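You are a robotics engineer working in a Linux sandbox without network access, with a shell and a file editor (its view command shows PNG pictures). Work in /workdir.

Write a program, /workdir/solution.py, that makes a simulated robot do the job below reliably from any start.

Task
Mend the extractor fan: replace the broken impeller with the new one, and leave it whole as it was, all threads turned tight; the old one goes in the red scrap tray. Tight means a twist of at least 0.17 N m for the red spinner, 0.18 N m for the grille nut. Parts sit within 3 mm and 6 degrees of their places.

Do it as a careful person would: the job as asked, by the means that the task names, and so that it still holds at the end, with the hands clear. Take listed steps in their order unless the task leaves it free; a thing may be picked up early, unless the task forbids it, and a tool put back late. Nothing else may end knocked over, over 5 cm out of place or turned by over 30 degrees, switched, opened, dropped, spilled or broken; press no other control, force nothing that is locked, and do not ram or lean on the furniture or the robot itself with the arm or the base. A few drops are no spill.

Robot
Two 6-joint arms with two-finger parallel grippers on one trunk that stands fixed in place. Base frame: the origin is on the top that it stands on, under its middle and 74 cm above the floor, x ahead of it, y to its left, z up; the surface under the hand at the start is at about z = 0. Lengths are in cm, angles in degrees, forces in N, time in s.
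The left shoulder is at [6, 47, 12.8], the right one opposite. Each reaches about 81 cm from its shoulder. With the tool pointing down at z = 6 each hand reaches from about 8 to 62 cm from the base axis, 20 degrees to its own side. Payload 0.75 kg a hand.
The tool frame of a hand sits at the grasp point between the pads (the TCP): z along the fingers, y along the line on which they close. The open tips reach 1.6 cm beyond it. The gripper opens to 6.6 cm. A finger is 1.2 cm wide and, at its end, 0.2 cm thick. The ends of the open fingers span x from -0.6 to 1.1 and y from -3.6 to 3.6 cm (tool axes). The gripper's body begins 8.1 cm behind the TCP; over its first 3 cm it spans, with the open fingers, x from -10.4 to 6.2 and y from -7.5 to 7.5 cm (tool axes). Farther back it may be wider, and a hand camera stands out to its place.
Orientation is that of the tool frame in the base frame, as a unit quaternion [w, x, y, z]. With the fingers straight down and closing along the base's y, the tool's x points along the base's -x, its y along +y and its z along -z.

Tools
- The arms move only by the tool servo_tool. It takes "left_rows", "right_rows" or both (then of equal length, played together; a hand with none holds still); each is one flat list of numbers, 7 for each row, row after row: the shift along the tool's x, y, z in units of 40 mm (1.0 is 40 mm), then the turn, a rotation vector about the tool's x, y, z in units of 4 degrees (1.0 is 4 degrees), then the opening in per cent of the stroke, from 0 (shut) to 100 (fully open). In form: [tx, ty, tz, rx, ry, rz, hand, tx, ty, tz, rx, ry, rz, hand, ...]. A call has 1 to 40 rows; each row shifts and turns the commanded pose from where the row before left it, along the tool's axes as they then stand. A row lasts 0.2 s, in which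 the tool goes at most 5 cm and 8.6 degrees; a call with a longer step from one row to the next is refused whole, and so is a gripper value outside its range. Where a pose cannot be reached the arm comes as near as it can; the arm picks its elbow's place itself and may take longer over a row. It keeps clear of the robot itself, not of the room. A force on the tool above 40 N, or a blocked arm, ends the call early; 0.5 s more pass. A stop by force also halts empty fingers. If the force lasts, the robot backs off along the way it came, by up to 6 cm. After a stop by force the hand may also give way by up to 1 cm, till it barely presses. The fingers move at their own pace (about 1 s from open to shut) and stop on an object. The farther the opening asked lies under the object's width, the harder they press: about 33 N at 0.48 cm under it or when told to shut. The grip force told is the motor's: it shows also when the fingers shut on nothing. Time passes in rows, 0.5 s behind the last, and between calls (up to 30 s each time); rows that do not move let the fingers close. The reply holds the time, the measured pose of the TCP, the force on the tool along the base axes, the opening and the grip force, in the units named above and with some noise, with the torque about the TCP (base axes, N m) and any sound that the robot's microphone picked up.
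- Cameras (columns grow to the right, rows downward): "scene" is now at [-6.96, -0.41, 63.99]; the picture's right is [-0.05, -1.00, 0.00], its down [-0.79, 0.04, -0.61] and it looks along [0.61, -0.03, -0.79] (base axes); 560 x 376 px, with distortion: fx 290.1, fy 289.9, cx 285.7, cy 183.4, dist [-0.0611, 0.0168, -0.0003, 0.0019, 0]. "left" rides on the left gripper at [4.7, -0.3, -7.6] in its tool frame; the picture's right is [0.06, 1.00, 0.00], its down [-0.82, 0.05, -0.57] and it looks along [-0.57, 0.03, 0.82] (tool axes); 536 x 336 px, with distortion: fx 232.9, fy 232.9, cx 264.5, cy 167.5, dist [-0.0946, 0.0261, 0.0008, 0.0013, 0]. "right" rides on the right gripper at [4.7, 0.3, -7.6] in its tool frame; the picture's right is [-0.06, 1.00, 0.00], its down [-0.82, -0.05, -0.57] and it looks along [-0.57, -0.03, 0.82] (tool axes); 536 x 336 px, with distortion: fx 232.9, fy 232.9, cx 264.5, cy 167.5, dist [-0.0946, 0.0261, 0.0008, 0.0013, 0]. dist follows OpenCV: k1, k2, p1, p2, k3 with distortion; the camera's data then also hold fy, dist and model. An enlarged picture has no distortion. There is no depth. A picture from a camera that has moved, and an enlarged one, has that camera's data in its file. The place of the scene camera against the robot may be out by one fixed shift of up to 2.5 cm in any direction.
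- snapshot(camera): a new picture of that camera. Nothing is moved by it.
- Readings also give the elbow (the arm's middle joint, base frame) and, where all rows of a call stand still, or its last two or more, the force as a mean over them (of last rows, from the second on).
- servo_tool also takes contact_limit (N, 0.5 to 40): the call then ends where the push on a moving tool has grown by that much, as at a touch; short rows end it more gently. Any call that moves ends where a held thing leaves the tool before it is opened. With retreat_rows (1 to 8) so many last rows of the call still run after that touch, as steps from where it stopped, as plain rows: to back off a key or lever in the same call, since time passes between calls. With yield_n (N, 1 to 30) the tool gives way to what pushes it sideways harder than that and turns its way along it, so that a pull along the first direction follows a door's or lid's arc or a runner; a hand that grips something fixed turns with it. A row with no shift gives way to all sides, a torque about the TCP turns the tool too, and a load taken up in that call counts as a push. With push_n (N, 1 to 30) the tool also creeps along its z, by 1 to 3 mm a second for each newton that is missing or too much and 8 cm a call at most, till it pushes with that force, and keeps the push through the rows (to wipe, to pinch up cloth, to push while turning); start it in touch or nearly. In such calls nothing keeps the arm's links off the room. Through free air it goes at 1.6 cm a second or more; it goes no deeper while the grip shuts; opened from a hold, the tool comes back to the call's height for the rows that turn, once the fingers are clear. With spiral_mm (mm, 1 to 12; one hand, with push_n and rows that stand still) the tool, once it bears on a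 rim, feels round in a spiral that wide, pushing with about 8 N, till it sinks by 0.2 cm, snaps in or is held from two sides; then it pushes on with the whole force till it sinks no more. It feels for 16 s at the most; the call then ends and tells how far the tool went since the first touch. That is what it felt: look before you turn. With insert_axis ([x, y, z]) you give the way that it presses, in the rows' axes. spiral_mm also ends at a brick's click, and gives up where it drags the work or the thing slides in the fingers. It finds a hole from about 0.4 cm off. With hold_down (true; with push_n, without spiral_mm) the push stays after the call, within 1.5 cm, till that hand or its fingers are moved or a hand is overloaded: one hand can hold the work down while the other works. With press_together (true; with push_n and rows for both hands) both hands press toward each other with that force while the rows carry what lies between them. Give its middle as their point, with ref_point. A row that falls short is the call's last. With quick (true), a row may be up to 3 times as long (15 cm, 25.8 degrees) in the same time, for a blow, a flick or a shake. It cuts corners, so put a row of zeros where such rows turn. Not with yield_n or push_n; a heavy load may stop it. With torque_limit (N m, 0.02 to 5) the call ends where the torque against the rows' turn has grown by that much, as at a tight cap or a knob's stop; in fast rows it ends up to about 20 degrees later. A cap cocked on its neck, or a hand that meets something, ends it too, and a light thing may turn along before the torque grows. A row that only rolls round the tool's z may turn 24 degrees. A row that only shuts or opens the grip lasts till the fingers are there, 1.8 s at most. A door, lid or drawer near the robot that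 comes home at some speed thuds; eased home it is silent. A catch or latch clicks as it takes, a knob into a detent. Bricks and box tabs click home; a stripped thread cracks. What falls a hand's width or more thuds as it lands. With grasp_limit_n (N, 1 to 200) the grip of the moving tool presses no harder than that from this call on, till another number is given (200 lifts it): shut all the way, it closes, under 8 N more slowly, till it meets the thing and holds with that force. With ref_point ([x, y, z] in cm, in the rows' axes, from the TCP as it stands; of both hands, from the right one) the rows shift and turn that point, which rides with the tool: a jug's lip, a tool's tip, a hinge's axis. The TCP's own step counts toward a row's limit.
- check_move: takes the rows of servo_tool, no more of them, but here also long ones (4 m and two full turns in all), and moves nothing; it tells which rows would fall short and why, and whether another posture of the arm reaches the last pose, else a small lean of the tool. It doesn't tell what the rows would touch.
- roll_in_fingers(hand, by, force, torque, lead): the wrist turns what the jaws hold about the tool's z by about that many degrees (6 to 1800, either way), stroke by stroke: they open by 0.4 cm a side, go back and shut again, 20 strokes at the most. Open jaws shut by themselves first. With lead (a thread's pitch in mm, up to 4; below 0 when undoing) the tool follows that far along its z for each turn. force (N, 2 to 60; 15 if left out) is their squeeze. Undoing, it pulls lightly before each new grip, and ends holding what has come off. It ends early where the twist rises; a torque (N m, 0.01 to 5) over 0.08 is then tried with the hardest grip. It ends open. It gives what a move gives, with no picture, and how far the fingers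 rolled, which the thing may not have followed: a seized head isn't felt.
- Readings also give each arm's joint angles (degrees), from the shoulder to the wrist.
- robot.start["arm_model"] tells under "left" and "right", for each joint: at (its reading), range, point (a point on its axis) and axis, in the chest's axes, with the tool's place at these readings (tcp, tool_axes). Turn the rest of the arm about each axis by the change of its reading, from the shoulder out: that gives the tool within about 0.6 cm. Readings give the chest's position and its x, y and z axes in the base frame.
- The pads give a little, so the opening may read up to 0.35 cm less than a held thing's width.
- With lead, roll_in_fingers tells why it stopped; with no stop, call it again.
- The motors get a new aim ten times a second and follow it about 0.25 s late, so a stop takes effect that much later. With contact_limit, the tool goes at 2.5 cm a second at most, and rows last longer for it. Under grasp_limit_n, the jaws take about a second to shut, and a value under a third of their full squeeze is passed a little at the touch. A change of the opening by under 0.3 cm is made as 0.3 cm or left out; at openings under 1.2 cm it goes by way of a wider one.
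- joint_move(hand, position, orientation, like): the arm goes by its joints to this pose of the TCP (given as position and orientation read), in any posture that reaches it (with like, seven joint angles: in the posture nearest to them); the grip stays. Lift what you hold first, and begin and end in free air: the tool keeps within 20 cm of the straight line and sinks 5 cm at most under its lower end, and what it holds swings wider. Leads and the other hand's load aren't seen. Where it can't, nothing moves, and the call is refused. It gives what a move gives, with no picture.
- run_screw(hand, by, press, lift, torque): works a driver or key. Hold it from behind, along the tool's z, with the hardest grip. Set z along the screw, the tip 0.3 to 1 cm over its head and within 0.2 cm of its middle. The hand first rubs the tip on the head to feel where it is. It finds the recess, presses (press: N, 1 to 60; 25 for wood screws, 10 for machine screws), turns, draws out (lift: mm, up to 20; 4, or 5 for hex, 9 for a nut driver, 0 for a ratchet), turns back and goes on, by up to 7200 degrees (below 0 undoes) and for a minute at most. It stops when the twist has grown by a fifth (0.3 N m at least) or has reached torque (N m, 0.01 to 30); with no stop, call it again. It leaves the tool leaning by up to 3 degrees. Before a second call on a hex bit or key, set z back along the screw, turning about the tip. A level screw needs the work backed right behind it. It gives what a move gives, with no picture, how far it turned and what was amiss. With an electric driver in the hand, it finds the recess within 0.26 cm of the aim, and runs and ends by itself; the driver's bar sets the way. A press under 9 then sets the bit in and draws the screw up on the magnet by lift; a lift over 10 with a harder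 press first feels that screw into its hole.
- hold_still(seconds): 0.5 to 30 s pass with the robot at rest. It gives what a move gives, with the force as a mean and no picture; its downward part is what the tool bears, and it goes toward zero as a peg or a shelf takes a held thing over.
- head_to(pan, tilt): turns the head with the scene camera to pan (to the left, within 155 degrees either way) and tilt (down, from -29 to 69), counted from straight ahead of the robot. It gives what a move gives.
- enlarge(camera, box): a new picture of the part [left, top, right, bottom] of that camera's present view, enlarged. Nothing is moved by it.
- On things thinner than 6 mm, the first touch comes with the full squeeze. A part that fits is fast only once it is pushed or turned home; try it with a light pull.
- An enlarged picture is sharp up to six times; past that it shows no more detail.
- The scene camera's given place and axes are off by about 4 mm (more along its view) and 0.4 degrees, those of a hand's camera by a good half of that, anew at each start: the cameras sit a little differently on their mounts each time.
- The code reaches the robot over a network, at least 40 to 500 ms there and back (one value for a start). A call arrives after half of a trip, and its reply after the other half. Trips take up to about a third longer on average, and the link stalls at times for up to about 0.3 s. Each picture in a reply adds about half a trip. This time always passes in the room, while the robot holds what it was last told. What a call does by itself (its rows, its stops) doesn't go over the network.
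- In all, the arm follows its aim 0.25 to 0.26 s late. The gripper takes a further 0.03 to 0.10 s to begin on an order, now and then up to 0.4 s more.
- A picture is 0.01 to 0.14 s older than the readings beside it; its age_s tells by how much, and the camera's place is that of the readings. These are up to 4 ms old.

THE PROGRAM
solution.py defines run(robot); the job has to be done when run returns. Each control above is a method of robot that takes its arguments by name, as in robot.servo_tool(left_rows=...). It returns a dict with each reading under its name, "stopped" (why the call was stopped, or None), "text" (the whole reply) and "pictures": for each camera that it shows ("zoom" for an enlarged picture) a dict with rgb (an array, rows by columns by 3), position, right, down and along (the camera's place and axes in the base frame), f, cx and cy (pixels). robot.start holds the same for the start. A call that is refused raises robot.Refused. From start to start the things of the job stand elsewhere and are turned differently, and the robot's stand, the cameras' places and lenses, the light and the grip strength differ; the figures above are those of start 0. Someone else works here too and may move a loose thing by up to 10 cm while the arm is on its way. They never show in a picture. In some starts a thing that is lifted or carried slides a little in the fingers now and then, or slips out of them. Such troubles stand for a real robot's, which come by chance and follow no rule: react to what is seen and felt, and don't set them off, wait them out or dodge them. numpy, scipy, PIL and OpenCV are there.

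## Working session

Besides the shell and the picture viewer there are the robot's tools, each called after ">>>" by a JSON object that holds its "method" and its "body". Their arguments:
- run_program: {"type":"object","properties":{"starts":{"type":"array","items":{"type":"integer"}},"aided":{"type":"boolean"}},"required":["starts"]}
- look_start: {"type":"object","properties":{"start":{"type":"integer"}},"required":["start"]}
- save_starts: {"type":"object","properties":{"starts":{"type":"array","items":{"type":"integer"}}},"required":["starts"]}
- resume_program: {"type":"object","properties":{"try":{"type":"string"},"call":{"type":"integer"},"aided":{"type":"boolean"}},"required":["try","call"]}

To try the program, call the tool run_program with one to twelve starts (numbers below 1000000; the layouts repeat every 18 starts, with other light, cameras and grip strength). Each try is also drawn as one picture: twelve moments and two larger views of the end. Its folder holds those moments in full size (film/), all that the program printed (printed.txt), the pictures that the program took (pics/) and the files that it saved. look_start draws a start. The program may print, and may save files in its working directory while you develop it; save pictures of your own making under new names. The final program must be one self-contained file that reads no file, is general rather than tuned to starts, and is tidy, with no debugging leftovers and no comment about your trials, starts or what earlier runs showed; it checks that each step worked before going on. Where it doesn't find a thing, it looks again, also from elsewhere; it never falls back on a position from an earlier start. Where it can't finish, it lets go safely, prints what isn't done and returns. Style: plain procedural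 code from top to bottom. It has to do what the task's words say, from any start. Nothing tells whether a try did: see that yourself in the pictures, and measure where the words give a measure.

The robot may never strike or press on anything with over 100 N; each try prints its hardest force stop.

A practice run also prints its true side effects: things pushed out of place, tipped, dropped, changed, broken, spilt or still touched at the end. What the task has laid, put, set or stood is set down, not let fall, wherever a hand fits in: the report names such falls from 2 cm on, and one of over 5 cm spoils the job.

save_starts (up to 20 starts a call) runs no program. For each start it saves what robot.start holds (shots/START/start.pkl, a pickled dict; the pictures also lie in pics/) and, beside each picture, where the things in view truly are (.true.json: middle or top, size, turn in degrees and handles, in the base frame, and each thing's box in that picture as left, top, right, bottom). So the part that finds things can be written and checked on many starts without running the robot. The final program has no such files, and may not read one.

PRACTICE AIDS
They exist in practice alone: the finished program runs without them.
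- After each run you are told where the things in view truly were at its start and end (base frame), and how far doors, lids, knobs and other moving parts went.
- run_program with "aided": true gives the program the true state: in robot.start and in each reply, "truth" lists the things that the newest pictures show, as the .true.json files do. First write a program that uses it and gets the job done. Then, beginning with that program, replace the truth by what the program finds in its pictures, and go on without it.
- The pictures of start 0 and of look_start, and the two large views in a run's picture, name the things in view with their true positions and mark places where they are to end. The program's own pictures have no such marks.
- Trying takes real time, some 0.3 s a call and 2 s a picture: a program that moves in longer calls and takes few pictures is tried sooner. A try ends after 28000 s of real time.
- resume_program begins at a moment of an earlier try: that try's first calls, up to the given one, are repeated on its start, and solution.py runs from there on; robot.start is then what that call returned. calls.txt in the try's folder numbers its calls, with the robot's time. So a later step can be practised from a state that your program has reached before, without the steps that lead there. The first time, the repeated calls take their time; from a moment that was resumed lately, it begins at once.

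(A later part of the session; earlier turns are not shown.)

```bash
cd /workdir && cat parts/a_head.py parts/b_arm.py parts/c_vision.py
```

```text
"""Replaces the extractor fan's impeller.  Lengths are in cm, angles in degrees."""
from types import SimpleNamespace

import cv2
import numpy as np
from scipy.spatial.transform import Rotation

HANDS = ('left', 'right')
SIDE = {'left': 1, 'right': -1}
OTHER = {'left': 'right', 'right': 'left'}
JOINTS = [0, 1, 3, 4, 5, 6]           # the entries of a joint list that are real joints
STROKE = 6.6                          # full opening of a gripper
TIP = 1.5                             # the finger tips beyond the TCP
WRIST = 20.0                          # the wrist's middle behind the TCP
REACH = 59.3                          # shoulder to wrist, short of a stretched arm
STICTION = np.array([0.32, 0.5, 0.45, 0.15, 0.15, 0.3])     # how far a joint rests behind its command
STIFFNESS = np.array([1.5, 3.9, 3.0, 1.5, 1.5, 0.3])        # N m per degree
SLOT = {'left': slice(0, 12), 'right': slice(12, 24), 'scene': slice(24, 30), 'fan': slice(30, 33)}
UP = np.array([0.0, 0.0, 1.0])

S = SimpleNamespace()                 # all that is known about the robot and the work


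class Trouble(Exception):
    """A step could not be done."""


class Dropped(Trouble):
    """A thing has slipped out of the fingers."""


# ---------------------------------------------------------------- poses

def rot(vector):
    return cv2.Rodrigues(np.radians(np.asarray(vector, float)))[0]


def rotvec(R):
    return np.degrees(Rotation.from_matrix(R).as_rotvec())


def frame(p=(0, 0, 0), R=None):
    T = np.eye(4)
    T[:3, 3] = p
    if R is not None:
        T[:3, :3] = R
    return T


def level(x, y, z, yaw):
    return frame((x, y, z), rot([0, 0, yaw]))


def twist(v):
    return frame(v[:3], rot(v[3:]))


def untwist(T):
    return np.r_[T[:3, 3], rotvec(T[:3, :3])]


def inv(T):
    return frame(-T[:3, :3].T @ T[:3, 3], T[:3, :3].T)


def apply(T, points):
    return np.asarray(points, float) @ T[:3, :3].T + T[:3, 3]


def miss(goal, T):
    """Shift and turn from T to goal, in the base axes."""
    return np.r_[goal[:3, 3] - T[:3, 3], rotvec(goal[:3, :3] @ T[:3, :3].T)]


def yaw_of(T):
    """Heading of a level thing, or of a hand that points down."""
    return np.degrees(np.arctan2(-T[0, 1], T[1, 1]))


def heading(v):
    return np.degrees(np.arctan2(v[1], v[0]))


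def tilt_of(T):
    return np.degrees(np.arccos(min(1.0, abs(T[2, 2]))))


def wrap(angle, period=360.0):
    return (angle + period / 2) % period - period / 2


def down(p, yaw):
    """The tool at p with the fingers straight down."""
    return frame(p, rot([0, 0, yaw]) @ np.diag([-1.0, 1.0, -1.0]))


def raised(T, dz):
    return frame((0, 0, dz)) @ T


def unit(v):
    return np.asarray(v, float) / np.linalg.norm(v)


def jacobian(function, size, step=0.01):
    base = function(np.zeros(size))
    return np.stack([(function(e * step) - base) / step for e in np.eye(size)], -1)


# ---------------------------------------------------------------- the arms

def forward(hand, q):
    """Tool pose and Jacobian at these joint angles."""
    arm = S.arm[hand]
    T, axes, points = np.eye(4), [], []
    for axis, point, angle in zip(arm.axes, arm.points, q - arm.zero):
        axes.append(T[:3, :3] @ axis)
        points.append(apply(T, point))
        R = rot(axis * angle)
        T = T @ frame(point - R @ point, R)
    T = T @ arm.tool
    return T, np.vstack([np.radians(np.cross(axes, T[:3, 3] - points)).T, np.transpose(axes)])


def inverse(hand, goal, q):
    """Joint angles near q that put the tool at goal, or None."""
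    for _ in range(40):
        T, J = forward(hand, q)
        error = miss(goal, T)
        if np.abs(error).max() < 1e-3:
            return q
        step = np.linalg.solve(J.T @ J + 1e-6 * np.eye(6), J.T @ error)
        q = q + step / max(1.0, np.abs(step).max() / 15)
    return None


def stretch(hand, T):
    return np.linalg.norm(T[:3, 3] - WRIST * T[:3, 2] - S.arm[hand].points[1])


def posture(hand, goal):
    """True joint angles for a true tool pose, or None if the arm can't take it."""
    arm = S.arm[hand]
    if stretch(hand, goal) > REACH:
        return None
    towards = goal[:3, 3] - WRIST * goal[:3, 2] - arm.points[1]
    q = np.array([-SIDE[hand] * np.degrees(np.arctan2(towards[1], towards[0])), 10, 90, 0, 80, 0.0])
    T = forward(hand, q)[0]
    q[5] = np.sign(forward(hand, q)[1][3:, 5] @ T[:3, 2]) * rotvec(T[:3, :3].T @ goal[:3, :3])[2]
    q = inverse(hand, goal, q)
    if q is None:
        return None
    q[5] = wrap(q[5] - offsets(hand)[5]) + offsets(hand)[5]
    read = q - offsets(hand)
    return q if np.all(read > arm.limits[:, 0] + 3) and np.all(read < arm.limits[:, 1] - 3) else None


def offsets(hand):
    """True minus read joint angles, as calibrated."""
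    return S.x[SLOT[hand]][:6]


def tool(hand):
    """Where the tool truly is."""
    return forward(hand, S.arm[hand].q + offsets(hand))[0]


def gap(hand):
    return S.now[hand + '_finger_gap']


def note(reply):
    """Takes in a reply's readings; the pose refines the coarsely rounded joint angles."""
    S.now = reply
    for hand in HANDS:
        w, x, y, z = reply[hand + '_orientation']
        read = frame(reply[hand + '_position'], Rotation.from_quat([x, y, z, w]).as_matrix())
        q = np.array(reply[hand + '_joint angles'])[JOINTS]
        T, J = forward(hand, q)
        weight = 1 / np.array([0.012] * 3 + [0.06] * 3)
        A = np.vstack([J * weight[:, None], np.eye(6) / 0.035])
        S.arm[hand].q = q + np.linalg.lstsq(A, np.r_[miss(read, T) * weight, np.zeros(6)], rcond=None)[0]
    return reply


def anchor(hand):
    """After a stop the command lies where the arm is."""
    arm = S.arm[hand]
    arm.command, arm.aim = arm.q.copy(), arm.q.copy()
    arm.ahead, arm.behind = STICTION.copy(), -STICTION


def setup_arms(start):
    S.arm = {}
    chest = np.array(start['chest position'])
    for hand in HANDS:
        model = start['arm_model'][hand]
        T = frame(model['tcp'] + chest, Rotation.from_matrix(np.transpose(model['tool_axes'])).as_matrix())
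        axes, points = [unit(model['axis'][j]) for j in JOINTS], np.array(model['point'])[JOINTS] + chest
        axes[5], points[5] = T[:3, 2] * np.sign(axes[5] @ T[:3, 2]), T[:3, 3]      # the last joint rolls the tool
        S.arm[hand] = SimpleNamespace(axes=axes, points=points, zero=np.array(model['at'])[JOINTS], tool=T,
                                      limits=np.array(model['range'])[JOINTS], opening=STROKE, held=None)
    note(start)
    for hand in HANDS:
        anchor(hand)
        S.arm[hand].mount = inv(forward(hand, S.arm[hand].q)[0]) @ read_pose(start['pictures'][hand])


def play(hand, commands, opening=None, **options):
    """Sends joint commands as rows.  False if the call was cut short."""
    arm = S.arm[hand]
    if opening is not None:
        arm.opening = float(np.clip(opening, 0, STROKE))
    steps, q = [], arm.command
    for goal in commands:
        step = untwist(inv(forward(hand, q)[0]) @ forward(hand, goal)[0])
        rolling = np.abs((goal - q)[:5]).max() < 1e-9
        parts = int(max(np.linalg.norm(step[:3]) / 4.5, np.linalg.norm(step[3:]) / (23 if rolling else 8))) + 1
        steps += [q + (goal - q) * (k + 1) / parts for k in range(parts)]
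        q = goal
    for first in range(0, len(steps), 40):
        rows, T = [], forward(hand, arm.command)[0]
        for q in steps[first:first + 40]:
            following = forward(hand, q)[0]
            rows += [round(float(v), 6) for v in untwist(inv(T) @ following) / 4] + [100 * arm.opening / STROKE]
            T = following
        reply = note(S.robot.servo_tool(**{hand + '_rows': rows}, **options))
        arm.command = q.copy()
        cut_short = reply['stopped'] or 'out of reach' in reply['text']
        if cut_short:
            anchor(hand)
        if arm.held and gap(hand) < arm.held.kind.width - 0.6:
            raise Dropped
        if cut_short:
            return False
    return True


def follow(hand, path, opening=None, free=True, **options):
    """Runs through read joint angles, leading each joint by the lag that its friction causes.
    In free air that lag is learnt."""
    arm = S.arm[hand]
    before, last, way, commands = arm.q, arm.q, np.zeros(6), []
    for q in path:
        moving = np.abs(q - last) > 0.03
        way, last = np.where(moving, np.sign(q - last), way), np.where(moving, q, last)
        commands.append(q + np.where(way > 0, arm.ahead, np.where(way < 0, arm.behind, (arm.ahead + arm.behind) / 2)))
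    if not play(hand, commands + commands[-1:], opening, **options):
        return False
    arm.aim = path[-1]
    if not free:
        return True
    lag = arm.command - arm.q
    wanted = np.where(way > 0, arm.ahead, arm.behind)
    change = np.clip(lag - wanted, -0.4, 0.4) * np.abs(way)
    far = np.abs(path[-1] - before) > 3
    arm.ahead = arm.ahead + change * np.where(way > 0, 0.85, 0.5 * far)
    arm.behind = arm.behind + change * np.where(way < 0, 0.85, 0.5 * far)
    middle = (arm.ahead + arm.behind) / 2
    half = np.clip((arm.ahead - arm.behind) / 2, 0.4 * STICTION, 2.0 * STICTION)
    arm.ahead, arm.behind = middle + half, middle - half
    return True


def line(hand, goal, start=None, step=2.5):
    """Read joint angles along a straight line to a true pose."""
    first = S.arm[hand].q + offsets(hand) if start is None else start + offsets(hand)
    last = posture(hand, goal)
    if last is None:
        raise Trouble('the %s hand cannot reach %s' % (hand, np.round(goal[:3, 3])))
    p = forward(hand, first)[0][:3, 3]
    count = int(max(np.linalg.norm(goal[:3, 3] - p) / step, np.abs(last - first).max() / 7)) + 1
    path = []
    for share in (np.arange(count) + 1) / count:
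        q = first + (last - first) * share
        on_line = inverse(hand, frame(p + (goal[:3, 3] - p) * share, forward(hand, q)[0][:3, :3]), q)
        path.append((q if on_line is None else on_line) - offsets(hand))
    return path


def move(hand, *goals, opening=None, step=2.5):
    path = []
    for goal in goals:
        path += line(hand, goal, path[-1] if path else None, step)
    if not follow(hand, path, opening):
        raise Trouble('the %s arm was stopped: %s' % (hand, S.now['stopped'] or 'out of reach'))


def settle(hand, goal, within=0.05, height=0.12, tries=8):
    """Trims the pose in free air; the smallest errors are left to the wrist, which sticks least."""
    arm = S.arm[hand]
    weight = 1 / np.array([within, within, height, 0.5, 0.5, 0.35])
    for _ in range(tries):
        T, J = forward(hand, arm.q + offsets(hand))
        error = miss(goal, T)
        if np.abs(error * weight).max() < 1 and np.linalg.norm(error[:2]) < within:
            return True
        used = (np.abs(np.linalg.solve(J, error)) > [0.09, 0.12, 0.15, 0, 0, 0.1])
        step = np.zeros(6)
        step[used] = np.linalg.lstsq(J[:, used] * weight[:, None], error * weight, rcond=None)[0]
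        follow(hand, [arm.q + step])
    return False


def stay(hand, opening=None, rows=2, **options):
    """Stands at the last aim, with the command in the middle of the friction band; sets the opening."""
    arm = S.arm[hand]
    play(hand, [arm.aim + (arm.ahead + arm.behind) / 2] * rows, opening, **options)


def roll(hand, by, opening=None, rate=22.0, pause=0, **options):
    """Turns the wrist alone, clockwise as seen from above, and pauses for so many rows."""
    arm = S.arm[hand]
    turn = np.r_[np.zeros(5), -SIDE[hand] * by]
    count = int(abs(by) / rate) + 1
    arm.aim = arm.aim + turn
    return play(hand, [arm.command + turn * min(1, (k + 1) / count) for k in range(count + pause)], opening, **options)


def press(hand, force, rows=4):
    """Leans straight down on what the tool touches, by commanding the joints beyond it."""
    arm = S.arm[hand]
    torque = -force * forward(hand, arm.q + offsets(hand))[1][2] * 0.01 / np.radians(1)
    first, last = arm.command, arm.aim + (arm.ahead + arm.behind) / 2 + torque / STIFFNESS
    return play(hand, [first + (last - first) * (k + 1) / rows for k in range(rows)])


# ---------------------------------------------------------------- pictures

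def camera_pose(view, x):
    """The true pose of a picture's camera for the calibration x."""
    own = x[SLOT[view.camera]]
    if view.camera == 'scene':
        return frame(own[:3]) @ view.read @ frame(R=rot(own[3:]))
    return forward(view.camera, view.q + own[:6])[0] @ twist(own[6:]) @ S.arm[view.camera].mount


def read_pose(picture):
    axes = np.transpose([picture['right'], picture['down'], picture['along']])
    return frame(picture['position'], Rotation.from_matrix(axes).as_matrix())


def lens(hand):
    """The pose of a hand's camera in its tool frame."""
    return twist(S.x[SLOT[hand]][6:]) @ S.arm[hand].mount


def make_view(camera, picture):
    view = SimpleNamespace(camera=camera, rgb=picture['rgb'], dist=picture.get('dist'), read=read_pose(picture),
                           focal=np.array([picture['f'], picture.get('fy', picture['f'])]),
                           centre=np.array([picture['cx'], picture['cy']]),
                           hidden=np.zeros(picture['rgb'].shape[:2], bool), images={})
    if camera != 'scene':
        arm = S.arm[camera]
        view.q, view.gap = inverse(camera, view.read @ inv(arm.mount), arm.q), gap(camera)
        if view.q is None:
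            view.q = arm.q
        hide(view, inv(lens(camera)), finger_hulls(view.gap))
    view.pose = camera_pose(view, S.x)
    return view


def look(camera):
    return make_view(camera, S.robot.snapshot(camera=camera)['pictures'][camera])


def closer(view, point, radius):
    """An enlarged picture of what lies round a point of this view."""
    rows, columns = view.hidden.shape
    half = radius * view.focal[0] / max(apply(inv(view.pose), point)[2], 3)
    half = np.clip(half, rows / 12, rows / 2 - 1) * np.array([columns / rows, 1])
    middle = np.clip(project(view, point), half, [columns, rows] - half)
    box = [int(v) for v in np.r_[middle - half, middle + half]]
    return make_view(view.camera, S.robot.enlarge(camera=view.camera, box=box)['pictures']['zoom'])


def pixels(view, points):
    """Camera-frame points to pixels."""
    z = np.maximum(points[..., 2], 0.5)
    x, y = points[..., 0] / z, points[..., 1] / z
    if view.dist is not None:
        k1, k2, p1, p2, _ = view.dist
        r2 = np.minimum(x * x + y * y, 2.5)
        s = 1 + k1 * r2 + k2 * r2 * r2
        x, y = x * s + 2 * p1 * x * y + p2 * (r2 + 2 * x * x), y * s + p1 * (r2 + 2 * y * y) + 2 * p2 * x * y
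    return np.stack([x, y], -1) * view.focal + view.centre


def project(view, points):
    return pixels(view, apply(inv(view.pose), points))


def sample(image, uv, how=cv2.INTER_LINEAR):
    uv = np.asarray(uv, np.float32)
    return cv2.remap(image, uv[..., 0], uv[..., 1], how, borderMode=cv2.BORDER_REPLICATE)


def image_of(view, channel):
    """The picture in colour with its shadows lifted, or one colour's strength as darkness."""
    if channel not in view.images:
        rgb = cv2.GaussianBlur(view.rgb.astype(np.float32), (0, 0), 0.6 if view.dist is not None else 1.0)
        if channel == 'plain':
            image = 255 * ((rgb + 8) / 263) ** 0.7
        else:
            r, g, b = np.moveaxis(rgb / (rgb.sum(2, keepdims=True) + 30), 2, 0)
            strength = {'red': r - np.maximum(g, b), 'blue': b - r, 'tan': np.minimum(r, g + 0.05) - b}[channel]
            image = np.dstack([-300 * strength] * 3)
        view.images[channel] = np.ascontiguousarray(image, np.float32)
    return view.images[channel]


def finger_hulls(opening):
    """Generous outlines of the two fingers in the tool frame."""
    y = opening / 2
    return [np.array([[-0.35, y - 0.1, 1.7], [0.9, y - 0.1, 1.7], [0.9, y + 0.4, 1.7], [-0.35, y + 0.4, 1.7],
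                      [-1.4, y - 0.1, -4], [1.7, y - 0.1, -4], [2.1, y + 3.4, -4], [-1.4, y + 3.4, -4],
                      [0.9, y + 4.5, -3.3], [-1.8, y - 0.1, -7], [-1.8, y + 4.5, -7]]) * [1, side, 1]
            for side in (1, -1)]


def hide(view, M, hulls, margin=2):
    """Marks what these convex bodies cover; M takes them to the camera frame."""
    covered = np.zeros(view.hidden.shape, np.uint8)
    for hull in hulls:
        cv2.fillConvexPoly(covered, cv2.convexHull(np.round(pixels(view, apply(M, hull))).astype(np.int32)), 1)
    view.hidden = view.hidden | (cv2.dilate(covered, np.ones((2 * margin + 1,) * 2, np.uint8)) > 0)


def visible(view, uv):
    rows, columns = view.hidden.shape
    at = np.clip(np.round(uv).astype(int), 0, [columns - 1, rows - 1])
    return np.all((uv > 3) & (uv < [columns - 4, rows - 4]), -1) & ~view.hidden[at[..., 1], at[..., 0]]


# ---------------------------------------------------------------- fitting edge models
# A model is a function of the eye's place that gives rows of edge samples: the place, the edge's
# direction, and the direction of its darker side, which is zero where either side may be darker.

def straight(a, b, dark=(0, 0, 0), step=0.25):
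    a, b = np.array(a, float), np.array(b, float)
    count = max(1, int(np.linalg.norm(b - a) / step))
    places = a + np.outer((np.arange(count) + 0.5) / count, b - a)
    return np.hstack([places, np.tile(np.r_[unit(b - a), dark], (count, 1))])


def circle(radius, z, dark=0, count=60, first=0.0, last=360.0):
    """A level circle or arc; dark is -1 if its inside is the darker side."""
    angle = np.radians(first + (last - first) * (np.arange(count) + 0.5) / count)
    out = np.stack([np.cos(angle), np.sin(angle), 0 * angle], 1)
    return np.hstack([out * radius + [0, 0, z], np.cross([0, 0, 1], out), dark * out])


def edge_pixels(view, M, edges):
    uv = pixels(view, apply(M, edges[:, :3]))
    along = pixels(view, apply(M, edges[:, :3] + 0.02 * edges[:, 3:6])) - uv
    along /= np.linalg.norm(along, axis=1, keepdims=True) + 1e-9
    across = along[:, ::-1] * [-1, 1]
    dark = pixels(view, apply(M, edges[:, :3] + 0.02 * edges[:, 6:9])) - uv
    return uv, along, across * np.where((across * dark).sum(1) < 0, -1, 1)[:, None]


def find_edges(image, uv, along, across, either, span):
    """Offset and strength of the best step near each sample."""
    offset = np.arange(-span - 1, span + 1.01, 0.5)
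    track = uv[:, None] + offset[:, None] * across[:, None]
    profile = sum(sample(image, track + k * along[:, None], cv2.INTER_CUBIC) for k in (-1, 0, 1)) / 3
    fall, offset = profile[:, :-2] - profile[:, 2:], offset[1:-1]
    fall = np.where(either[:, None], np.sqrt(np.square(fall).mean(2)), fall.mean(2))
    peak = (fall[:, 1:-1] >= fall[:, :-2]) & (fall[:, 1:-1] >= fall[:, 2:])
    rated = (fall * np.exp(-0.5 * (offset / span) ** 2))[:, 1:-1]
    i, j = np.arange(len(uv)), np.argmax(np.where(peak, rated, -1e9), 1) + 1
    a, b, c = fall[i, j - 1], fall[i, j], fall[i, j + 1]
    return offset[j] + 0.25 * np.clip((a - c) / np.minimum(a - 2 * b + c, -1e-6), -1, 1), b * peak[i, j - 1]


def refine(view, kind, pose, spread, slack=0.3):
    """Fits a kind's edges to the picture, from a pose that is trusted to within spread
    (along and about its own axes) and whose edges lie within slack of the true ones."""
    image, prior = image_of(view, kind.channel), np.diag(1 / np.square(spread))
    M = first = inv(view.pose) @ pose
    scale = view.focal[0] / np.linalg.norm(apply(M, [0, 0, kind.height]))
    fine = max(0.8, kind.rough * scale)
    for span in np.geomspace(max(4 * fine, slack * scale), 2.5 * fine, 5):
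        edges = kind.edges(inv(M)[:3, 3])
        uv, along, across = edge_pixels(view, M, edges)
        seen = visible(view, uv)
        if seen.sum() < max(12, 0.15 * len(seen)):
            return SimpleNamespace(M=first, pose=pose, share=0.0, seen=0.0)
        edges, uv, along, across = edges[seen], uv[seen], along[seen], across[seen]
        offset, strength = find_edges(image, uv, along, across, ~edges[:, 6:].any(1), span)
        found = strength > kind.faint
        J = jacobian(lambda v: (pixels(view, apply(M @ twist(v), edges[:, :3])) * across).sum(1), 6)
        drift, weight = untwist(inv(M) @ first), found / fine ** 2
        for _ in range(5):
            information = J.T @ (J * weight[:, None])
            step = np.linalg.solve(information + prior, J.T @ (weight * offset) + prior @ drift)
            weight = found / (1 + ((offset - J @ step) / (span / 5)) ** 2) / fine ** 2
        M = M @ twist(step)
    good = found & (np.abs(offset - J @ step) < fine)
    return SimpleNamespace(M=M, pose=view.pose @ M, share=good.mean(), seen=seen.mean(), information=information,
                           uv=uv, good=good)


def scan(view, kind, middle, reach, yaws=(0,), keep=5):
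    """Level poses within reach of middle at which a kind's edges show best, from a picture drawn as seen from above."""
    eye, top = view.pose[:3, 3], middle[2] + kind.height
    pitch = max(kind.grain, 0.7 * np.linalg.norm(eye - [middle[0], middle[1], top]) / view.focal[0])
    inner, border = int(reach / pitch) + 1, int((kind.radius + 0.8 * kind.height) / pitch) + 2
    cells = np.moveaxis(np.mgrid[-inner - border:inner + border + 1, -inner - border:inner + border + 1], 0, -1)
    uv = project(view, np.dstack([middle[:2] + pitch * cells, np.full(cells.shape[:2], top)]))
    density = view.focal[0] * pitch / np.linalg.norm(eye - [middle[0], middle[1], top])
    flat = sample(cv2.GaussianBlur(image_of(view, kind.channel), (0, 0), max(0.6, 0.8 * density)), uv)
    slope = np.stack([cv2.Sobel(flat, -1, 0, 1), cv2.Sobel(flat, -1, 1, 0)], -1) / 8
    slope *= (visible(view, uv) / (np.sqrt(np.square(slope).sum(3).mean(2)) + kind.faint))[..., None, None]
    gx, gy = slope[..., 0], slope[..., 1]
    fields = [field.mean(2).astype(np.float32) for field in (gx, gy, gx * gx - gy * gy, 2 * gx * gy)]
    guesses = []
    for yaw in yaws:
        T = level(middle[0], middle[1], middle[2], yaw)
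        edges = kind.edges(apply(inv(T), eye))
        sight = apply(T, edges[:, :3]) - eye
        at = np.round(((eye + sight * ((top - eye[2]) / sight[:, 2:]))[:, :2] - middle[:2]) / pitch).astype(int)
        dx, dy = (edges[:, 6:9] @ T[:3, :3].T)[:, :2].T
        tx, ty = (edges[:, 3:6] @ T[:3, :3].T)[:, :2].T * ~edges[:, 6:].any(1)
        votes = 0
        for field, weights in zip(fields, (-dx, -dy, ty * ty - tx * tx, -2 * tx * ty)):
            if weights.any():
                kernel = np.zeros((2 * border + 1,) * 2, np.float32)
                np.add.at(kernel, tuple(np.clip(at + border, 0, 2 * border).T), weights)
                votes = votes + cv2.matchTemplate(field, kernel, cv2.TM_CCORR)
        votes = votes / len(edges)
        votes[np.linalg.norm(cells[border:-border, border:-border], axis=2) > inner] = -1
        peaks = np.argwhere(votes >= cv2.dilate(votes, np.ones((7, 7), np.uint8)))
        for cell in peaks[np.argsort(-votes[tuple(peaks.T)])[:keep]]:
            guesses.append((votes[tuple(cell)], frame(np.r_[pitch * (cell - inner), 0]) @ T))
    return [T for _, T in sorted(guesses, key=lambda guess: -guess[0])[:keep]]


def coloured(view, kind, pose):
    """Whether the thing's top has its kind's colour."""
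    uv = project(view, apply(pose, kind.patch))
    uv = uv[visible(view, uv)]
    if kind.colour is None or len(uv) == 0:
        return kind.colour is None
    strength = {name: -np.median(sample(image_of(view, name)[..., 0], uv[None])) / 300 for name in COLOURS}
    if kind.colour == 'black':
        return all(strength[name] < COLOURS[name] for name in COLOURS)
    return strength[kind.colour] > COLOURS[kind.colour]


def search(view, kind, middle, reach, yaws=(0,), spread=(1, 1, 0.2, 0.5, 0.5, 6), heights=(0,), keep=5):
    """The best fit of a kind that stands within reach of middle, or None."""
    fits = [refine(view, kind, guess, spread, 3 * kind.grain)
            for dz in heights for guess in scan(view, kind, np.add(middle, [0, 0, dz]), reach, yaws, keep)]
    fits = [fit for fit in fits if fit.share > kind.enough and coloured(view, kind, fit.pose)]
    return max(fits, key=lambda fit: fit.share ** 3 * fit.seen, default=None)
```

```bash
cd /workdir && cat parts/d_models.py parts/e_calib.py
```

```text
# ---------------------------------------------------------------- what the things look like

COLOURS = {'red': 0.2, 'blue': 0.15, 'tan': 0.08}       # from this strength on a thing has the colour


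def box(length, width, x=0.0, y=0.0):
    return np.array([[x + a * length / 2, y + b * width / 2, 0] for a, b in ((1, 1), (-1, 1), (-1, -1), (1, -1))])


def disc(radius, x=0.0, y=0.0):
    return circle(radius, 0, count=24)[:, :3] + [x, y, 0]


def polygon_edges(corners, z, step):
    return [straight(a + z * UP, b + z * UP, step=step) for a, b in zip(corners, np.roll(corners, 1, 0))]


def square_edges(eye, half, top, bottom, dark, spared=0.0):
    """A square box's outline: its upper edge, or its lower one where the side shows."""
    edges, end = [], half - 0.3
    for side in (1, -1):
        z = top if side * eye[0] < half else bottom
        edges.append(straight([half * side, -end, z], [half * side, end, z], [side * dark, 0, 0]))
        z = top if side * eye[1] < half else bottom
        edges += [straight([a, half * side, z], [b, half * side, z], [0, side * dark, 0])
                  for a, b in ((-end, -spared), (spared, end))]
    return edges


def slot_edges(eye, z):
    edges = []
    for x in 0.9356 * np.arange(-6, 7):
        away = 1 if eye[0] < x else -1
        edges += [straight([x - 0.155 * away, 2 * side, z], [x - 0.155 * away, 5 * side, z], [away, 0, 0], 0.5)
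                  for side in (1, -1)]
    return edges


def closed_edges(eye):
    return np.vstack(square_edges(eye, 7.5, 9.6, 6.8, 1, 2.5) + slot_edges(eye, 9.59))


def flange_edges(eye):
    return np.vstack(square_edges(eye, 7.5, 7.2, 6.8, 1, 1.0))


def open_edges(eye):
    return np.vstack([flange_edges(eye), circle(4.65, 7.2, -1, 140)])


def grille_edges(eye):
    return np.vstack(square_edges(eye, 7.5, 2.4, 0, 1) + slot_edges(eye, 2.39))


def filter_edges(eye):
    ribs = [straight(np.r_[along * 1.8 + aside, 0.5], np.r_[along * 4.6 + aside, 0.5], step=0.3)
            for along in np.array([[1, 0], [-1, 0], [0, 1], [0, -1]]) for aside in np.outer([0.175, -0.175], along[::-1])]
    return np.vstack([circle(5.48, 0.5, count=80), circle(4.8, 0.5)] + ribs + polygon_edges(box(2.6, 1.3), 1.87, 0.15))


def knob_edges(eye, top, bottom, height, dark):
    """The outline of an upright round thing with these radii."""
    facing = heading(eye)
    return [circle(top, height, dark, 30, facing + 80, facing + 280), circle(bottom, 0, dark, 24, facing - 80, facing + 80)]


def nut_edges(eye):
    return np.vstack(knob_edges(eye, 1.22, 1.22, 1.4, 0) + [circle(0.3, 1.4, count=16)])


def spinner_edges(eye):
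    return np.vstack(knob_edges(eye, 1.15, 1.15, 1.3, -1))


def hub_edges(eye):
    return np.vstack([circle(1.58, 2.6), circle(0.44, 2.6, -1, 30)])


def board_edges(eye):
    return np.vstack(polygon_edges(box(28, 72), 0.75, 0.8))


def tray_edges(eye):
    return np.vstack(square_edges(eye, 6.5, 2.2, 0.2, -1))


def finger_edges(opening):
    edges = []
    for side in (1, -1):
        y = side * opening / 2
        edges += [straight([0, y, TIP], [0.6, y, TIP], [0, side, 0], 0.05),
                  straight([-0.229, y, 1.2], [-0.513, y, -0.5], [1, 0, 0], 0.1),
                  straight([0.846, y + 0.294 * side, 1.3], [1.108, y + 0.954 * side, -0.1], [-1, 0, 0], 0.1)]
    return np.vstack(edges)


def kind_of(edges, outline, height, **more):
    """A kind of thing, with its origin under its middle.

    To see it: the channel that shows its edges, its colour and where it has it (patch), the grain of a search,
    how rough and how faint its edges may be, and the share of them that is enough.
    To handle it: the TCP's height in a grip, the width that is gripped, whether that may be at any heading (round),
    and how far above its resting place on the fan it meets its stud, shaft or ring (entry).
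    To screw it: how far it rises on its thread (travel).
    """
    traits = dict(channel='plain', colour=None, patch=np.zeros((1, 3)), grain=0.15, rough=0.02, faint=4.0, enough=0.7,
                  round=False, travel=0.0, radius=np.linalg.norm(outline, axis=1).max())
    return SimpleNamespace(edges=edges, outline=outline, height=height, **{**traits, **more})


CLOSED_FAN = kind_of(closed_edges, box(15, 15), 9.6)
FILTERED_FAN = kind_of(flange_edges, box(15, 15), 7.2, enough=0.6)
OPEN_FAN = kind_of(open_edges, box(15, 15), 7.2, enough=0.6)
BOARD = kind_of(board_edges, box(28, 72), 0.75, grain=0.35, rough=0.3, enough=0.5)
TRAY = kind_of(tray_edges, box(13, 13), 2.2, channel='red', colour='red', patch=disc(5), grain=0.25, rough=0.2, grip=3.0)
GRILLE = kind_of(grille_edges, box(15, 15), 2.4, enough=0.6, grip=4.2, width=1.72, entry=1.6)
FILTER = kind_of(filter_edges, disc(5.5), 0.5, colour='black', patch=disc(3), rough=0.06, faint=2.0, enough=0.55,
                 grip=2.3, width=1.29, entry=0.5)
NUT = kind_of(nut_edges, disc(1.3), 1.4, colour='black', patch=disc(0.7) + 1.4 * UP, grain=0.1, rough=0.08,
              round=True, grip=1.8, width=2.4, entry=0.6, travel=0.6)
SPINNER = kind_of(spinner_edges, disc(1.2), 1.5, channel='red', colour='red', patch=disc(0.6) + 1.5 * UP, grain=0.1,
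                  rough=0.07, round=True, grip=1.9, width=2.2, entry=0.85, travel=0.33)
OLD_IMPELLER, NEW_IMPELLER = [kind_of(hub_edges, disc(4.4), 2.6, colour=colour, patch=disc(1) + 2.6 * UP, grain=0.1,
                                      rough=0.04, round=True, grip=3.1, width=3.08, entry=3.75)
                              for colour in ('tan', 'blue')]


# ---------------------------------------------------------------- the fan as the reference for arms and cameras

def fan(x=None):
    """The fan's pose: its origin lies on the table under its middle, its studs along y."""
    px, py, yaw = (S.x if x is None else x)[SLOT['fan']]
    return level(px, py, 0, yaw)


def setup_calibration():
    """Joint offsets and camera mount of each arm, the scene camera's shift and turn, the fan's place."""
    arm = [2.0, 1.0, 1.0, 3.0, 3.0, 3.0, 0.3, 0.3, 0.4, 0.25, 0.25, 0.25]
    S.x = np.zeros(33)
    S.P = np.diag(np.square(arm + arm + [1.3, 1.3, 1.3, 0.4, 0.4, 0.4] + [50, 50, 90]))


def absorb(residual, noise):
    """Iterated Kalman update; residual(x) is zero for a calibration that explains a measurement."""
    x = S.x
    for _ in range(3):
        H = jacobian(lambda v: residual(x + v), len(x))
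        gain = S.P @ H.T @ np.linalg.inv(H @ S.P @ H.T + noise)
        x = S.x - gain @ (residual(x) + H @ (S.x - x))
    S.x, S.P = x, S.P - gain @ H @ S.P
    S.P = (S.P + S.P.T) / 2


def absorb_fan(view, fit, moved=True):
    """The fan stands loose, so its place is taken as new unless nothing has come near it."""
    if moved:
        S.x[SLOT['fan']] += np.r_[miss(fit.pose, fan())[:2], wrap(yaw_of(fit.pose) - yaw_of(fan()))]
        S.P[SLOT['fan'], SLOT['fan']] += np.diag(np.square([1.0, 1.0, 8.0]))
    noise = np.linalg.inv(fit.information * 2 + 1e-3 * np.eye(6))
    lever = jacobian(lambda v: untwist(inv(fit.M) @ twist(v) @ fit.M), 6)
    noise += lever @ np.diag(np.square([0.04] * 3 + [0.08] * 3)) @ lever.T
    absorb(lambda x: untwist(inv(fit.M) @ inv(camera_pose(view, x)) @ fan(x)), noise)
    view.pose = camera_pose(view, S.x)


def absorb_fingers(hand, views):
    """The open fingers, seen against changing backgrounds, tell how the camera sits on the hand."""
    view = SimpleNamespace(**{**vars(views[-1]), 'pose': lens(hand), 'images': {}})
    view.rgb = np.percentile([v.rgb for v in views], 75, axis=0)
    view.hidden = np.zeros_like(view.hidden)
    fingers = kind_of(lambda eye: finger_edges(view.gap), box(1, 1), TIP)
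    fit = refine(view, fingers, np.eye(4), [1, 1, 1, 0.01, 0.01, 0.01], 0.6)
    fit = refine(view, fingers, fit.pose, [1, 1, 1, 0.01, 0.01, 0.01], 0.2)
    if fit.share < 0.6:
        raise Trouble('the %s camera does not show its fingers' % hand)
    tips, mount = [0.3, 0, TIP], S.arm[hand].mount
    absorb(lambda x: apply(inv(twist(x[SLOT[hand]][6:]) @ mount), tips) - apply(fit.M, tips), 0.03 ** 2 * np.eye(3))


def fit_fan(view, reach=2.0, turn=12, spread=(1, 1, 0.3, 0.6, 0.6, 6), heights=(0,)):
    kind = CLOSED_FAN if S.grille.seated else FILTERED_FAN if S.filter.seated else OPEN_FAN
    return search(view, kind, fan()[:3, 3], reach, yaw_of(fan()) + np.arange(-turn, turn + 1, 3), spread, heights)


def outward(hand, point):
    """The level direction from the shoulder to a point."""
    return unit((point - S.arm[hand].points[1]) * [1, 1, 0])


def viewpoint(hand, target, turn, distance, lean=0.0):
    """A tool pose from which the hand's camera sees target beyond the finger tips; None if out of reach."""
    away = outward(hand, target)
    for more in range(0, 46, 3):
        R = rot((lean + more) * np.cross(away, UP)) @ down(target, heading(away) + turn * SIDE[hand])[:3, :3]
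        T = frame(target - R @ (lens(hand)[:3, 3] + distance * np.array([-0.31, 0, 0.95])), R)
        if posture(hand, T) is not None:
            return T
    return None


def calibrate(hand):
    """Looks at the closed fan from several sides."""
    views = []
    for turn, distance, lean in ((0, 23, 0), (50, 20, 12), (110, 19, -5), (60, 18, -8), (-10, 18, 14), (-60, 20, 0),
                                 (20, 24, 20), (-30, 22, -5), (80, 22, 5)):
        T = viewpoint(hand, apply(fan(), [0, 0, 9.6]), turn, distance, lean)
        if T is None or len(views) == 6:
            continue
        move(hand, T, opening=STROKE)
        view = look(hand)
        fit = fit_fan(view, 3 if views else 7, 9, (3, 3, 3, 6, 6, 6), (0, -1.5, 1.5))
        if fit and fit.share > 0.8:
            absorb_fan(view, fit, moved=len(views) > 2 and np.linalg.norm(miss(fit.pose, fan())[:2]) > 1.5)
            views.append(view)
    if len(views) < 4:
        raise Trouble('the %s camera does not find the fan' % hand)
    absorb_fingers(hand, views)


def survey(kind, z, yaws, spread=(1, 1, 0.3, 0.5, 0.5, 6)):
    """Looks for a kind of thing all over the table, turning the head if need be."""
    for pan, tilt in ((None, None), (0, 58), (30, 55), (-30, 55), (0, 45), (0, 69)):
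        if pan is not None:
            note(S.robot.head_to(pan=pan, tilt=tilt))
        view = look('scene')
        eye, sight = view.pose[:3, 3], view.pose[:3, 2]
        middle = eye + sight * (z - eye[2]) / sight[2]
        fit = search(view, kind, middle, 42, yaws, spread, keep=8)
        if fit:
            return view, fit
    raise Trouble('the head camera does not find one of the things')


def surveyed(kind, z, yaws):
    pose = survey(kind, z, yaws, (1, 1, 0.1, 0.3, 0.3, 6))[1].pose
    return level(*pose[:2, 3], z, yaw_of(pose))
```

```bash
cd /workdir && cat parts/f_map.py parts/g_handle.py
```

```text
# ---------------------------------------------------------------- where there is room

CELL, CORNER = 0.25, np.array([-20.0, -60.0])           # the height map's grid
BOARD_TOP, TRAY_FLOOR = 0.7, 1.1
CLEAR = 13.5                                            # what travels stays above this height
BODY = [np.mgrid[x0:x1:9j, -y:y:11j, z:z:1j].reshape(3, -1).T           # a hand's rail, motor and camera
        for x0, x1, y, z in ((-3, 3, 7.5, -8), (-10.4, -3, 2.3, -8), (3, 6.2, 2.3, -6.8))]


def place(thing):
    return raised(fan() @ thing.seat, thing.rise) if thing.seated else thing.pose


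def cells(points):
    return np.clip(np.round((points[..., :2] - CORNER) / CELL).astype(np.int32), 0, [359, 479])


def height_map(without=None, reserved=False):
    """How high things stand all over the table; with reserved, also where they are to be put."""
    here, housing = np.eye(4), frame(fan()[:3, 3]) if reserved else fan()
    blocks = [(S.board, BOARD.outline, BOARD_TOP), (S.board, box(9, 6.5, -6.2, 15.2), 1.5),         # the board's two rails
              (S.board, box(60, 30, 14, 52), 9), (S.board, box(60, 30, 14, -52), 9),                # beyond its ends
              (here, box(12, 120, -15), 1), (here, disc(5.2), 3), (here, disc(3), 70),              # table's edge, the pole
              (S.tray.pose, TRAY.outline, 2.9), (housing, box(15, 15), 9.6 if S.grille.seated else 7.7)]
    blocks += [(S.board, box(20, 72, 25 + behind), 6 + 3 * behind) for behind in range(9)]          # the leaning leaflet
    blocks += [(here, disc(10.5, *S.arm[hand].points[1][:2]), 25) for hand in HANDS]
    blocks += [(housing, disc(1.3 if S.grille.seated else 0.4, 0, y), 11) for y in (6.4, -6.4)]
    for thing in S.parts:
        if thing is not without:
            pose = thing.spot if reserved and thing.seated else None if thing.seated or thing.held else thing.pose
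            blocks += [] if pose is None else [(pose, thing.kind.outline, pose[2, 3] + thing.kind.grip)]
    heights = np.zeros((360, 480), np.float32)
    for T, outline, height in sorted(blocks, key=lambda block: block[2]):
        cv2.fillConvexPoly(heights, cells(apply(T, outline))[:, ::-1].copy(), float(height))
    if not S.filter.seated and not reserved:
        cv2.fillConvexPoly(heights, cells(apply(fan(), disc(4.65)))[:, ::-1].copy(), 3.0)
    return heights


def body_points(opening):
    """The underside of a hand, in its tool frame."""
    fingers = [[x, side * (opening / 2 + 0.2 + 0.47 * up), TIP - up]
               for side in (1, -1) for up in np.arange(0.5, 8, 0.7) for x in (-0.2 - 0.18 * up, 0.7 + 0.18 * up)]
    return np.vstack([fingers] + BODY)


def opening_for(thing):
    return thing.kind.width + 1.4


def easy_yaw(hand, pose):
    return heading(outward(hand, pose[:3, 3])) + 30 * SIDE[hand]


def tool_for(hand, thing, pose, grasp=None):
    """The tool's pose for the thing at pose, turned so that the hand has the most room; None if there is none."""
    heights = cv2.dilate(height_map(without=thing), np.ones((5, 5), np.uint8))
    body = body_points(opening_for(thing))
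    easy = easy_yaw(hand, pose)
    options = [level(*pose[:3, 3], easy + turn) for turn in range(-165, 166, 15)] if thing.kind.round else [pose]
    best, rating = None, -np.inf
    for option in options:
        T = option @ (down(thing.kind.grip * UP, 0) if grasp is None else inv(grasp))
        points = apply(T, body)
        room = (points[:, 2] - heights[tuple(cells(points).T)]).min()
        value = min(room, 1.0) - abs(wrap(yaw_of(T) - easy)) / 400
        if room > -0.3 and value > rating and all(posture(hand, raised(T, dz)) is not None for dz in (-1, 3.5)):
            best, rating = T, value
    return best


def free_spot(thing, hands):
    """A level place, clear of all else, where these hands can set the thing down and take it up again."""
    heights = height_map(without=thing, reserved=True)
    whole, core = [cv2.fillConvexPoly(np.zeros((81, 81), np.uint8), np.int32(outline[:, :2] / CELL + 40.5), 1)
                   for outline in (thing.kind.outline, thing.kind.outline * min(1, 0.3 + 1.5 / thing.kind.radius))]
    top = cv2.dilate(heights, whole)
    even = np.uint8((top == cv2.erode(heights, core)) & (top < BOARD_TOP + 0.1))
    room = CELL * cv2.distanceTransform(even, cv2.DIST_L2, 5)
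    xy = CORNER + CELL * np.moveaxis(np.indices(heights.shape), 0, -1)
    cost = np.linalg.norm(xy - fan()[:2, 3], axis=2) - 6 * np.minimum(room, 3)
    cost += 25 * (heights > 0) * (thing.kind.colour == 'black')             # black hardly shows on the board
    for hand in hands:
        distance = np.linalg.norm(xy - S.arm[hand].points[1][:2], axis=2)
        cost[(distance < 17) | (distance > 56.5) | ((xy[..., 0] < 13) & (xy[..., 1] * SIDE[hand] < 0))] = np.inf
    cost[(room < 0.9) | (np.linalg.norm(xy, axis=2) < 15)] = np.inf
    for _ in range(40):
        cell = np.unravel_index(np.argmin(cost), cost.shape)
        if np.isinf(cost[cell]):
            break
        for yaw in (0, -90 * SIDE[S.main]):
            pose = level(*xy[cell], heights[cell], yaw)
            if all(tool_for(hand, thing, pose) is not None for hand in hands):
                return pose
        cost[np.linalg.norm(xy - xy[cell], axis=2) < 1.5] = np.inf
    raise Trouble('there is no room for the %s' % thing.name)


def within_reach(hand, T):
    """T, leaned about the TCP as far as the arm needs it."""
    axis = np.cross(outward(hand, T[:3, 3]), UP)
    leaned = (frame(T[:3, 3], rot(lean * axis) @ T[:3, :3]) for lean in range(0, 60, 2))
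    return next((L for L in leaned if stretch(hand, L) < REACH - 0.3), T)


def aloft(hand, T):
    """T at the height at which the hand, and what it holds, clears all things."""
    held = S.arm[hand].held
    return within_reach(hand, raised(T, max(0, CLEAR + (held.kind.grip if held else TIP) - T[2, 3])))


def travel(hand, goal, opening=None):
    move(hand, aloft(hand, tool(hand)), aloft(hand, goal), within_reach(hand, goal), opening=opening)


def rest(hand):
    goal = down((22, 32 * SIDE[hand], 22), 0)
    if np.abs(miss(goal, tool(hand))).max() > 3:
        travel(hand, goal)


# ---------------------------------------------------------------- finding things

def solid(thing):
    return np.vstack([thing.kind.outline, thing.kind.outline + thing.kind.height * UP])


def view_past(camera):
    """A picture in which the other hand, and what the hands hold, are marked as hidden."""
    view = look(camera)
    for hand in HANDS:
        M, held = inv(view.pose) @ tool(hand), S.arm[hand].held
        hulls = [] if hand == camera else finger_hulls(gap(hand)) + [np.vstack(BODY)]
        hulls += [apply(held.grasp, solid(held))] if held else []
        hide(view, M, [hull for hull in hulls if apply(M, hull)[:, 2].min() > 2])
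    return view


def overlook(hand, target, distance):
    """Pictures of a place from one side after another."""
    for turn, more in ((30, 0), (110, 3), (-50, 3), (30, 10)):
        T = viewpoint(hand, target, turn, distance + more)
        if T is not None:
            travel(hand, T, None if S.arm[hand].held else STROKE)
            yield view_past(hand)


def find_fan(hand):
    for view in overlook(hand, apply(fan(), [0, 0, 9]), 21):
        fit = fit_fan(view) or fit_fan(view, 12, 42)
        if fit:
            absorb_fan(view, fit)
            return view
    raise Trouble('the fan is not to be found')


def see_fan(hand):
    """Measures the fan from where the hand is.  Gives the picture, or None if the fan is not where it was."""
    view = view_past(hand)
    fit = fit_fan(view)
    if fit is None:
        return None
    absorb_fan(view, fit)
    return view


def watch_fan():
    """Tells from the head whether the fan has been moved, while a wide thing blocks the hand's view."""
    view = closer(look('scene'), apply(fan(), [0, 0, 7]), 19)
    fit = fit_fan(view) or fit_fan(view, 12, 42)
    if fit and np.abs(miss(fit.pose, fan()) / [0.4, 0.4, 9, 9, 9, 2.5]).max() > 1:
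        absorb_fan(view, fit)


def spy(view, thing, reach, middle=None):
    """Looks in a picture for a loose thing, and notes its place."""
    kind, pose = thing.kind, thing.pose
    for other in S.parts:
        if other is not thing and other.kind is kind:
            hide(view, inv(view.pose) @ place(other), [solid(other)])
    yaws = [0] if kind.round else yaw_of(pose) + (np.arange(-9, 10, 3) if reach < 3 else np.arange(-90, 90, 3))
    doubt = 0.05 if thing.put_by == view.camera and reach < 3 else 0.3
    fit = search(view, kind, pose[:3, 3] if middle is None else middle, reach, yaws, (1, 1, doubt, 1, 1, 6))
    if fit is None:
        return False
    found = fit.pose[:3, 3]
    if np.linalg.norm((found - pose[:3, 3])[:2]) > 2.5:
        ground = height_map(without=thing)[tuple(cells(found))]
        if ground > 4.5:
            return False
        ray = found + kind.height * UP - view.pose[:3, 3]
        found, thing.put_by = found + ray * (ground - found[2]) / ray[2], None
    thing.pose = level(*found, yaw_of(fit.pose))
    return True


def find(hand, thing):
    """Looks for a loose thing where it was, then round about, then all over the table."""
    for view in overlook(hand, apply(thing.pose, thing.kind.height * UP), 23):
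        if spy(view, thing, 2.5) or spy(view, thing, 14):
            return
    for each in HANDS:
        travel(each, down((24, 46 * SIDE[each], 30), 0))
    tiles = [np.array([x, y, 0.3]) for x in (2, 20, 38) for y in (-28, 0, 28)]
    for middle in sorted(tiles, key=lambda tile: np.linalg.norm(tile - thing.pose[:3, 3])):
        note(S.robot.head_to(pan=float(heading(middle + [30, 0, 0])), tilt=66))
        if spy(closer(look('scene'), middle, 14), thing, 17, middle):
            return
    raise Trouble('the %s is not to be found' % thing.name)


def sight(hand, thing):
    """Measures a thing from close by, before it is gripped."""
    if not thing.seated:
        view = look(hand)
        return spy(closer(view, apply(thing.pose, thing.kind.height * UP), 3) if thing.kind.round else view, thing, 1.5)
    return see_fan(hand) is not None


def check_hold(hand):
    """Measures how the held thing sits in the fingers."""
    thing = S.arm[hand].held
    kind = thing.kind
    view = look(hand)
    if kind.round:
        view = closer(view, apply(tool(hand) @ thing.grasp, kind.height * UP * 0.7), 0.9 * kind.width)
    view.pose = lens(hand)
    tilt = 0.5 if kind.round else 3.0
    fits = [refine(view, kind, thing.grasp, (0.5, 0.5, 0.1, tilt, tilt, 3), slack) for slack in (0.15, 0.4)]
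    fit = max(fits, key=lambda fit: fit.share)
    if fit.share > kind.enough:
        thing.grasp = fit.pose
    return fit.share > kind.enough


# ---------------------------------------------------------------- taking and putting

def shut(hand, thing):
    stay(hand, 0, 5)
    return abs(gap(hand) - thing.kind.width) < 0.4


def release(hand, thing):
    """Takes the load off, opens, and rises clear of the thing."""
    arm = S.arm[hand]
    arm.aim, arm.held, thing.held = arm.q.copy(), None, False
    stay(hand)
    stay(hand, opening_for(thing), 4)
    move(hand, within_reach(hand, raised(tool(hand), 3.0)), step=0.6)


def sink(hand, depth):
    """Lowers the tool gently by depth, or till it meets something.  Gives the way that was left."""
    arm = S.arm[hand]
    bottom, left = raised(tool(hand), -depth), depth
    while left > 0.2:
        follow(hand, line(hand, raised(bottom, max(0, left - 0.6)), step=0.15), free=False, contact_limit=10)
        before, left = left, -miss(bottom, tool(hand))[2]
        if before - left < 0.15:
            break
    arm.aim = arm.q.copy()
    return left


def reach_round(hand, thing):
    """Brings the open fingers round a thing.  False if it was not where it had been seen."""
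    if not thing.seated:
        find(hand, thing)
    elif thing is S.filter:
        if not measure_filter(hand):
            return False
    else:
        find_fan(hand)
    if thing.seated and abs(wrap(yaw_of(place(thing)) - easy_yaw(hand, fan()))) > 90:
        thing.seat = thing.seat @ level(0, 0, 0, 180)           # all parts look the same after half a turn
    goal = tool_for(hand, thing, place(thing))
    if goal is None:
        return False
    travel(hand, raised(goal, 3.0), opening_for(thing))
    if not sight(hand, thing):
        return False
    goal = down(apply(place(thing), thing.kind.grip * UP), yaw_of(goal if thing.kind.round else place(thing)))
    settle(hand, raised(goal, 2.2), 0.12, 0.3, 4)
    if sink(hand, -miss(goal, tool(hand))[2]) > 0.45:
        move(hand, raised(goal, 3.0), step=0.6)
        return False
    settle(hand, goal, 0.08, 0.15, 4)
    return True


def measure_filter(hand):
    """Notes how the filter is turned in the fan."""
    view = find_fan(hand)
    fit = search(view, FILTER, place(S.filter)[:3, 3], 0.4, yaw_of(place(S.filter)) + np.arange(-90, 90, 3))
    if fit:
        S.filter.seat = level(*S.filter.seat[:3, 3], yaw_of(inv(fan()) @ fit.pose))
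    return fit is not None


def take(hand, thing):
    """Grips a thing and draws it straight up, off whatever it sits on."""
    if not reach_round(hand, thing):
        return False
    if not (unscrew(hand, thing) if thing.seated and thing.kind.travel else shut(hand, thing)):
        release(hand, thing)
        return False
    T, pose = tool(hand), place(thing)
    thing.grasp = inv(T) @ (level(*pose[:3, 3], yaw_of(T)) if thing.kind.round else pose)
    thing.grasp[1, 3] = 0
    height = 1.5 + thing.seated * (3.5 if thing is S.grille else thing.kind.entry)
    S.arm[hand].held, thing.held, thing.seated, thing.pose = thing, True, False, pose
    move(hand, within_reach(hand, raised(T, height)), step=0.35)
    return True


def set_down(hand, thing, pose):
    """Sets the held thing down on a level place.  False if something was in the way."""
    goal = tool_for(hand, thing, pose, thing.grasp)
    if goal is None:
        return False
    travel(hand, raised(goal, 2.5))
    check_hold(hand)
    move(hand, raised(goal, 1.2), step=0.6)
    if sink(hand, 1.4 - miss(goal, tool(hand))[2]) > 2.2:
        return False
    T = tool(hand) @ thing.grasp
    thing.pose, thing.put_by = level(*T[:3, 3], yaw_of(T)), hand
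    release(hand, thing)
    return True


def mount(hand, thing):
    """Lowers the held thing onto its stud, shaft or ring.  False if it would not go on."""
    kind, wide = thing.kind, thing.kind.radius > 2
    for shift in ((0, 0), (0, 0), (0.13, 0), (-0.13, 0), (0, 0.13), (0, -0.13)):
        if np.linalg.norm((tool(hand) - fan() @ thing.seat)[:2, 3]) > 2:
            move(hand, aloft(hand, tool(hand)))
            if wide:
                watch_fan()
            goal = tool_for(hand, thing, raised(fan() @ thing.seat, kind.travel), thing.grasp)
            if goal is None:
                return False
            travel(hand, raised(goal, 11.6 - thing.seat[2, 3] if wide else kind.entry + 2))
        check_hold(hand)
        if not wide and not see_fan(hand):
            find_fan(hand)
            continue
        resting = raised(fan() @ thing.seat, kind.travel)
        if kind.round:
            resting = level(*resting[:3, 3], yaw_of(tool(hand) @ thing.grasp))
        goal = resting @ frame(shift + (0,)) @ inv(thing.grasp)
        if wide:
            settle(hand, within_reach(hand, raised(goal, kind.entry + 1.5)), 0.1, 0.3, 4)
            move(hand, raised(goal, kind.entry + 0.4), step=0.4)
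        settle(hand, raised(goal, kind.entry + 0.35), 0.04, 0.12)
        if sink(hand, 0.2 - miss(goal, tool(hand))[2]) < 0.48:
            thing.seated, thing.rise = True, kind.travel
            release(hand, thing)
            return True
        move(hand, within_reach(hand, raised(goal, kind.entry + 1.5)), step=0.4)
    return False


def carry(thing, target=None):
    """Brings a thing to the level place that target() gives, or else onto its seat in the fan.
    Where no hand can do that alone, the thing goes by way of a place between the arms."""
    for _ in range(8):
        end = target() if target else fan() @ thing.seat
        takers, putters = [[hand for hand in (S.main, S.helper) if tool_for(hand, thing, pose) is not None] or [S.main]
                           for pose in (place(thing), end)]
        hand = next((hand for hand in takers if hand in putters), takers[0])
        rest(OTHER[hand])
        if hand in putters and not target and thing.kind.radius > 2:
            find_fan(hand)
        try:
            if not take(hand, thing):
                continue
            if hand in putters and (set_down(hand, thing, target()) if target else mount(hand, thing)):
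                return hand
            if not set_down(hand, thing, free_spot(thing, [hand] if hand in putters else HANDS)):
                raise Trouble('the %s cannot be set down' % thing.name)
        except Dropped:
            S.arm[hand].held, thing.held, thing.put_by = None, False, None
            thing.pose = level(*tool(hand)[:2, 3], BOARD_TOP, yaw_of(thing.pose))
    raise Trouble('the %s could not be brought to its place' % thing.name)
```

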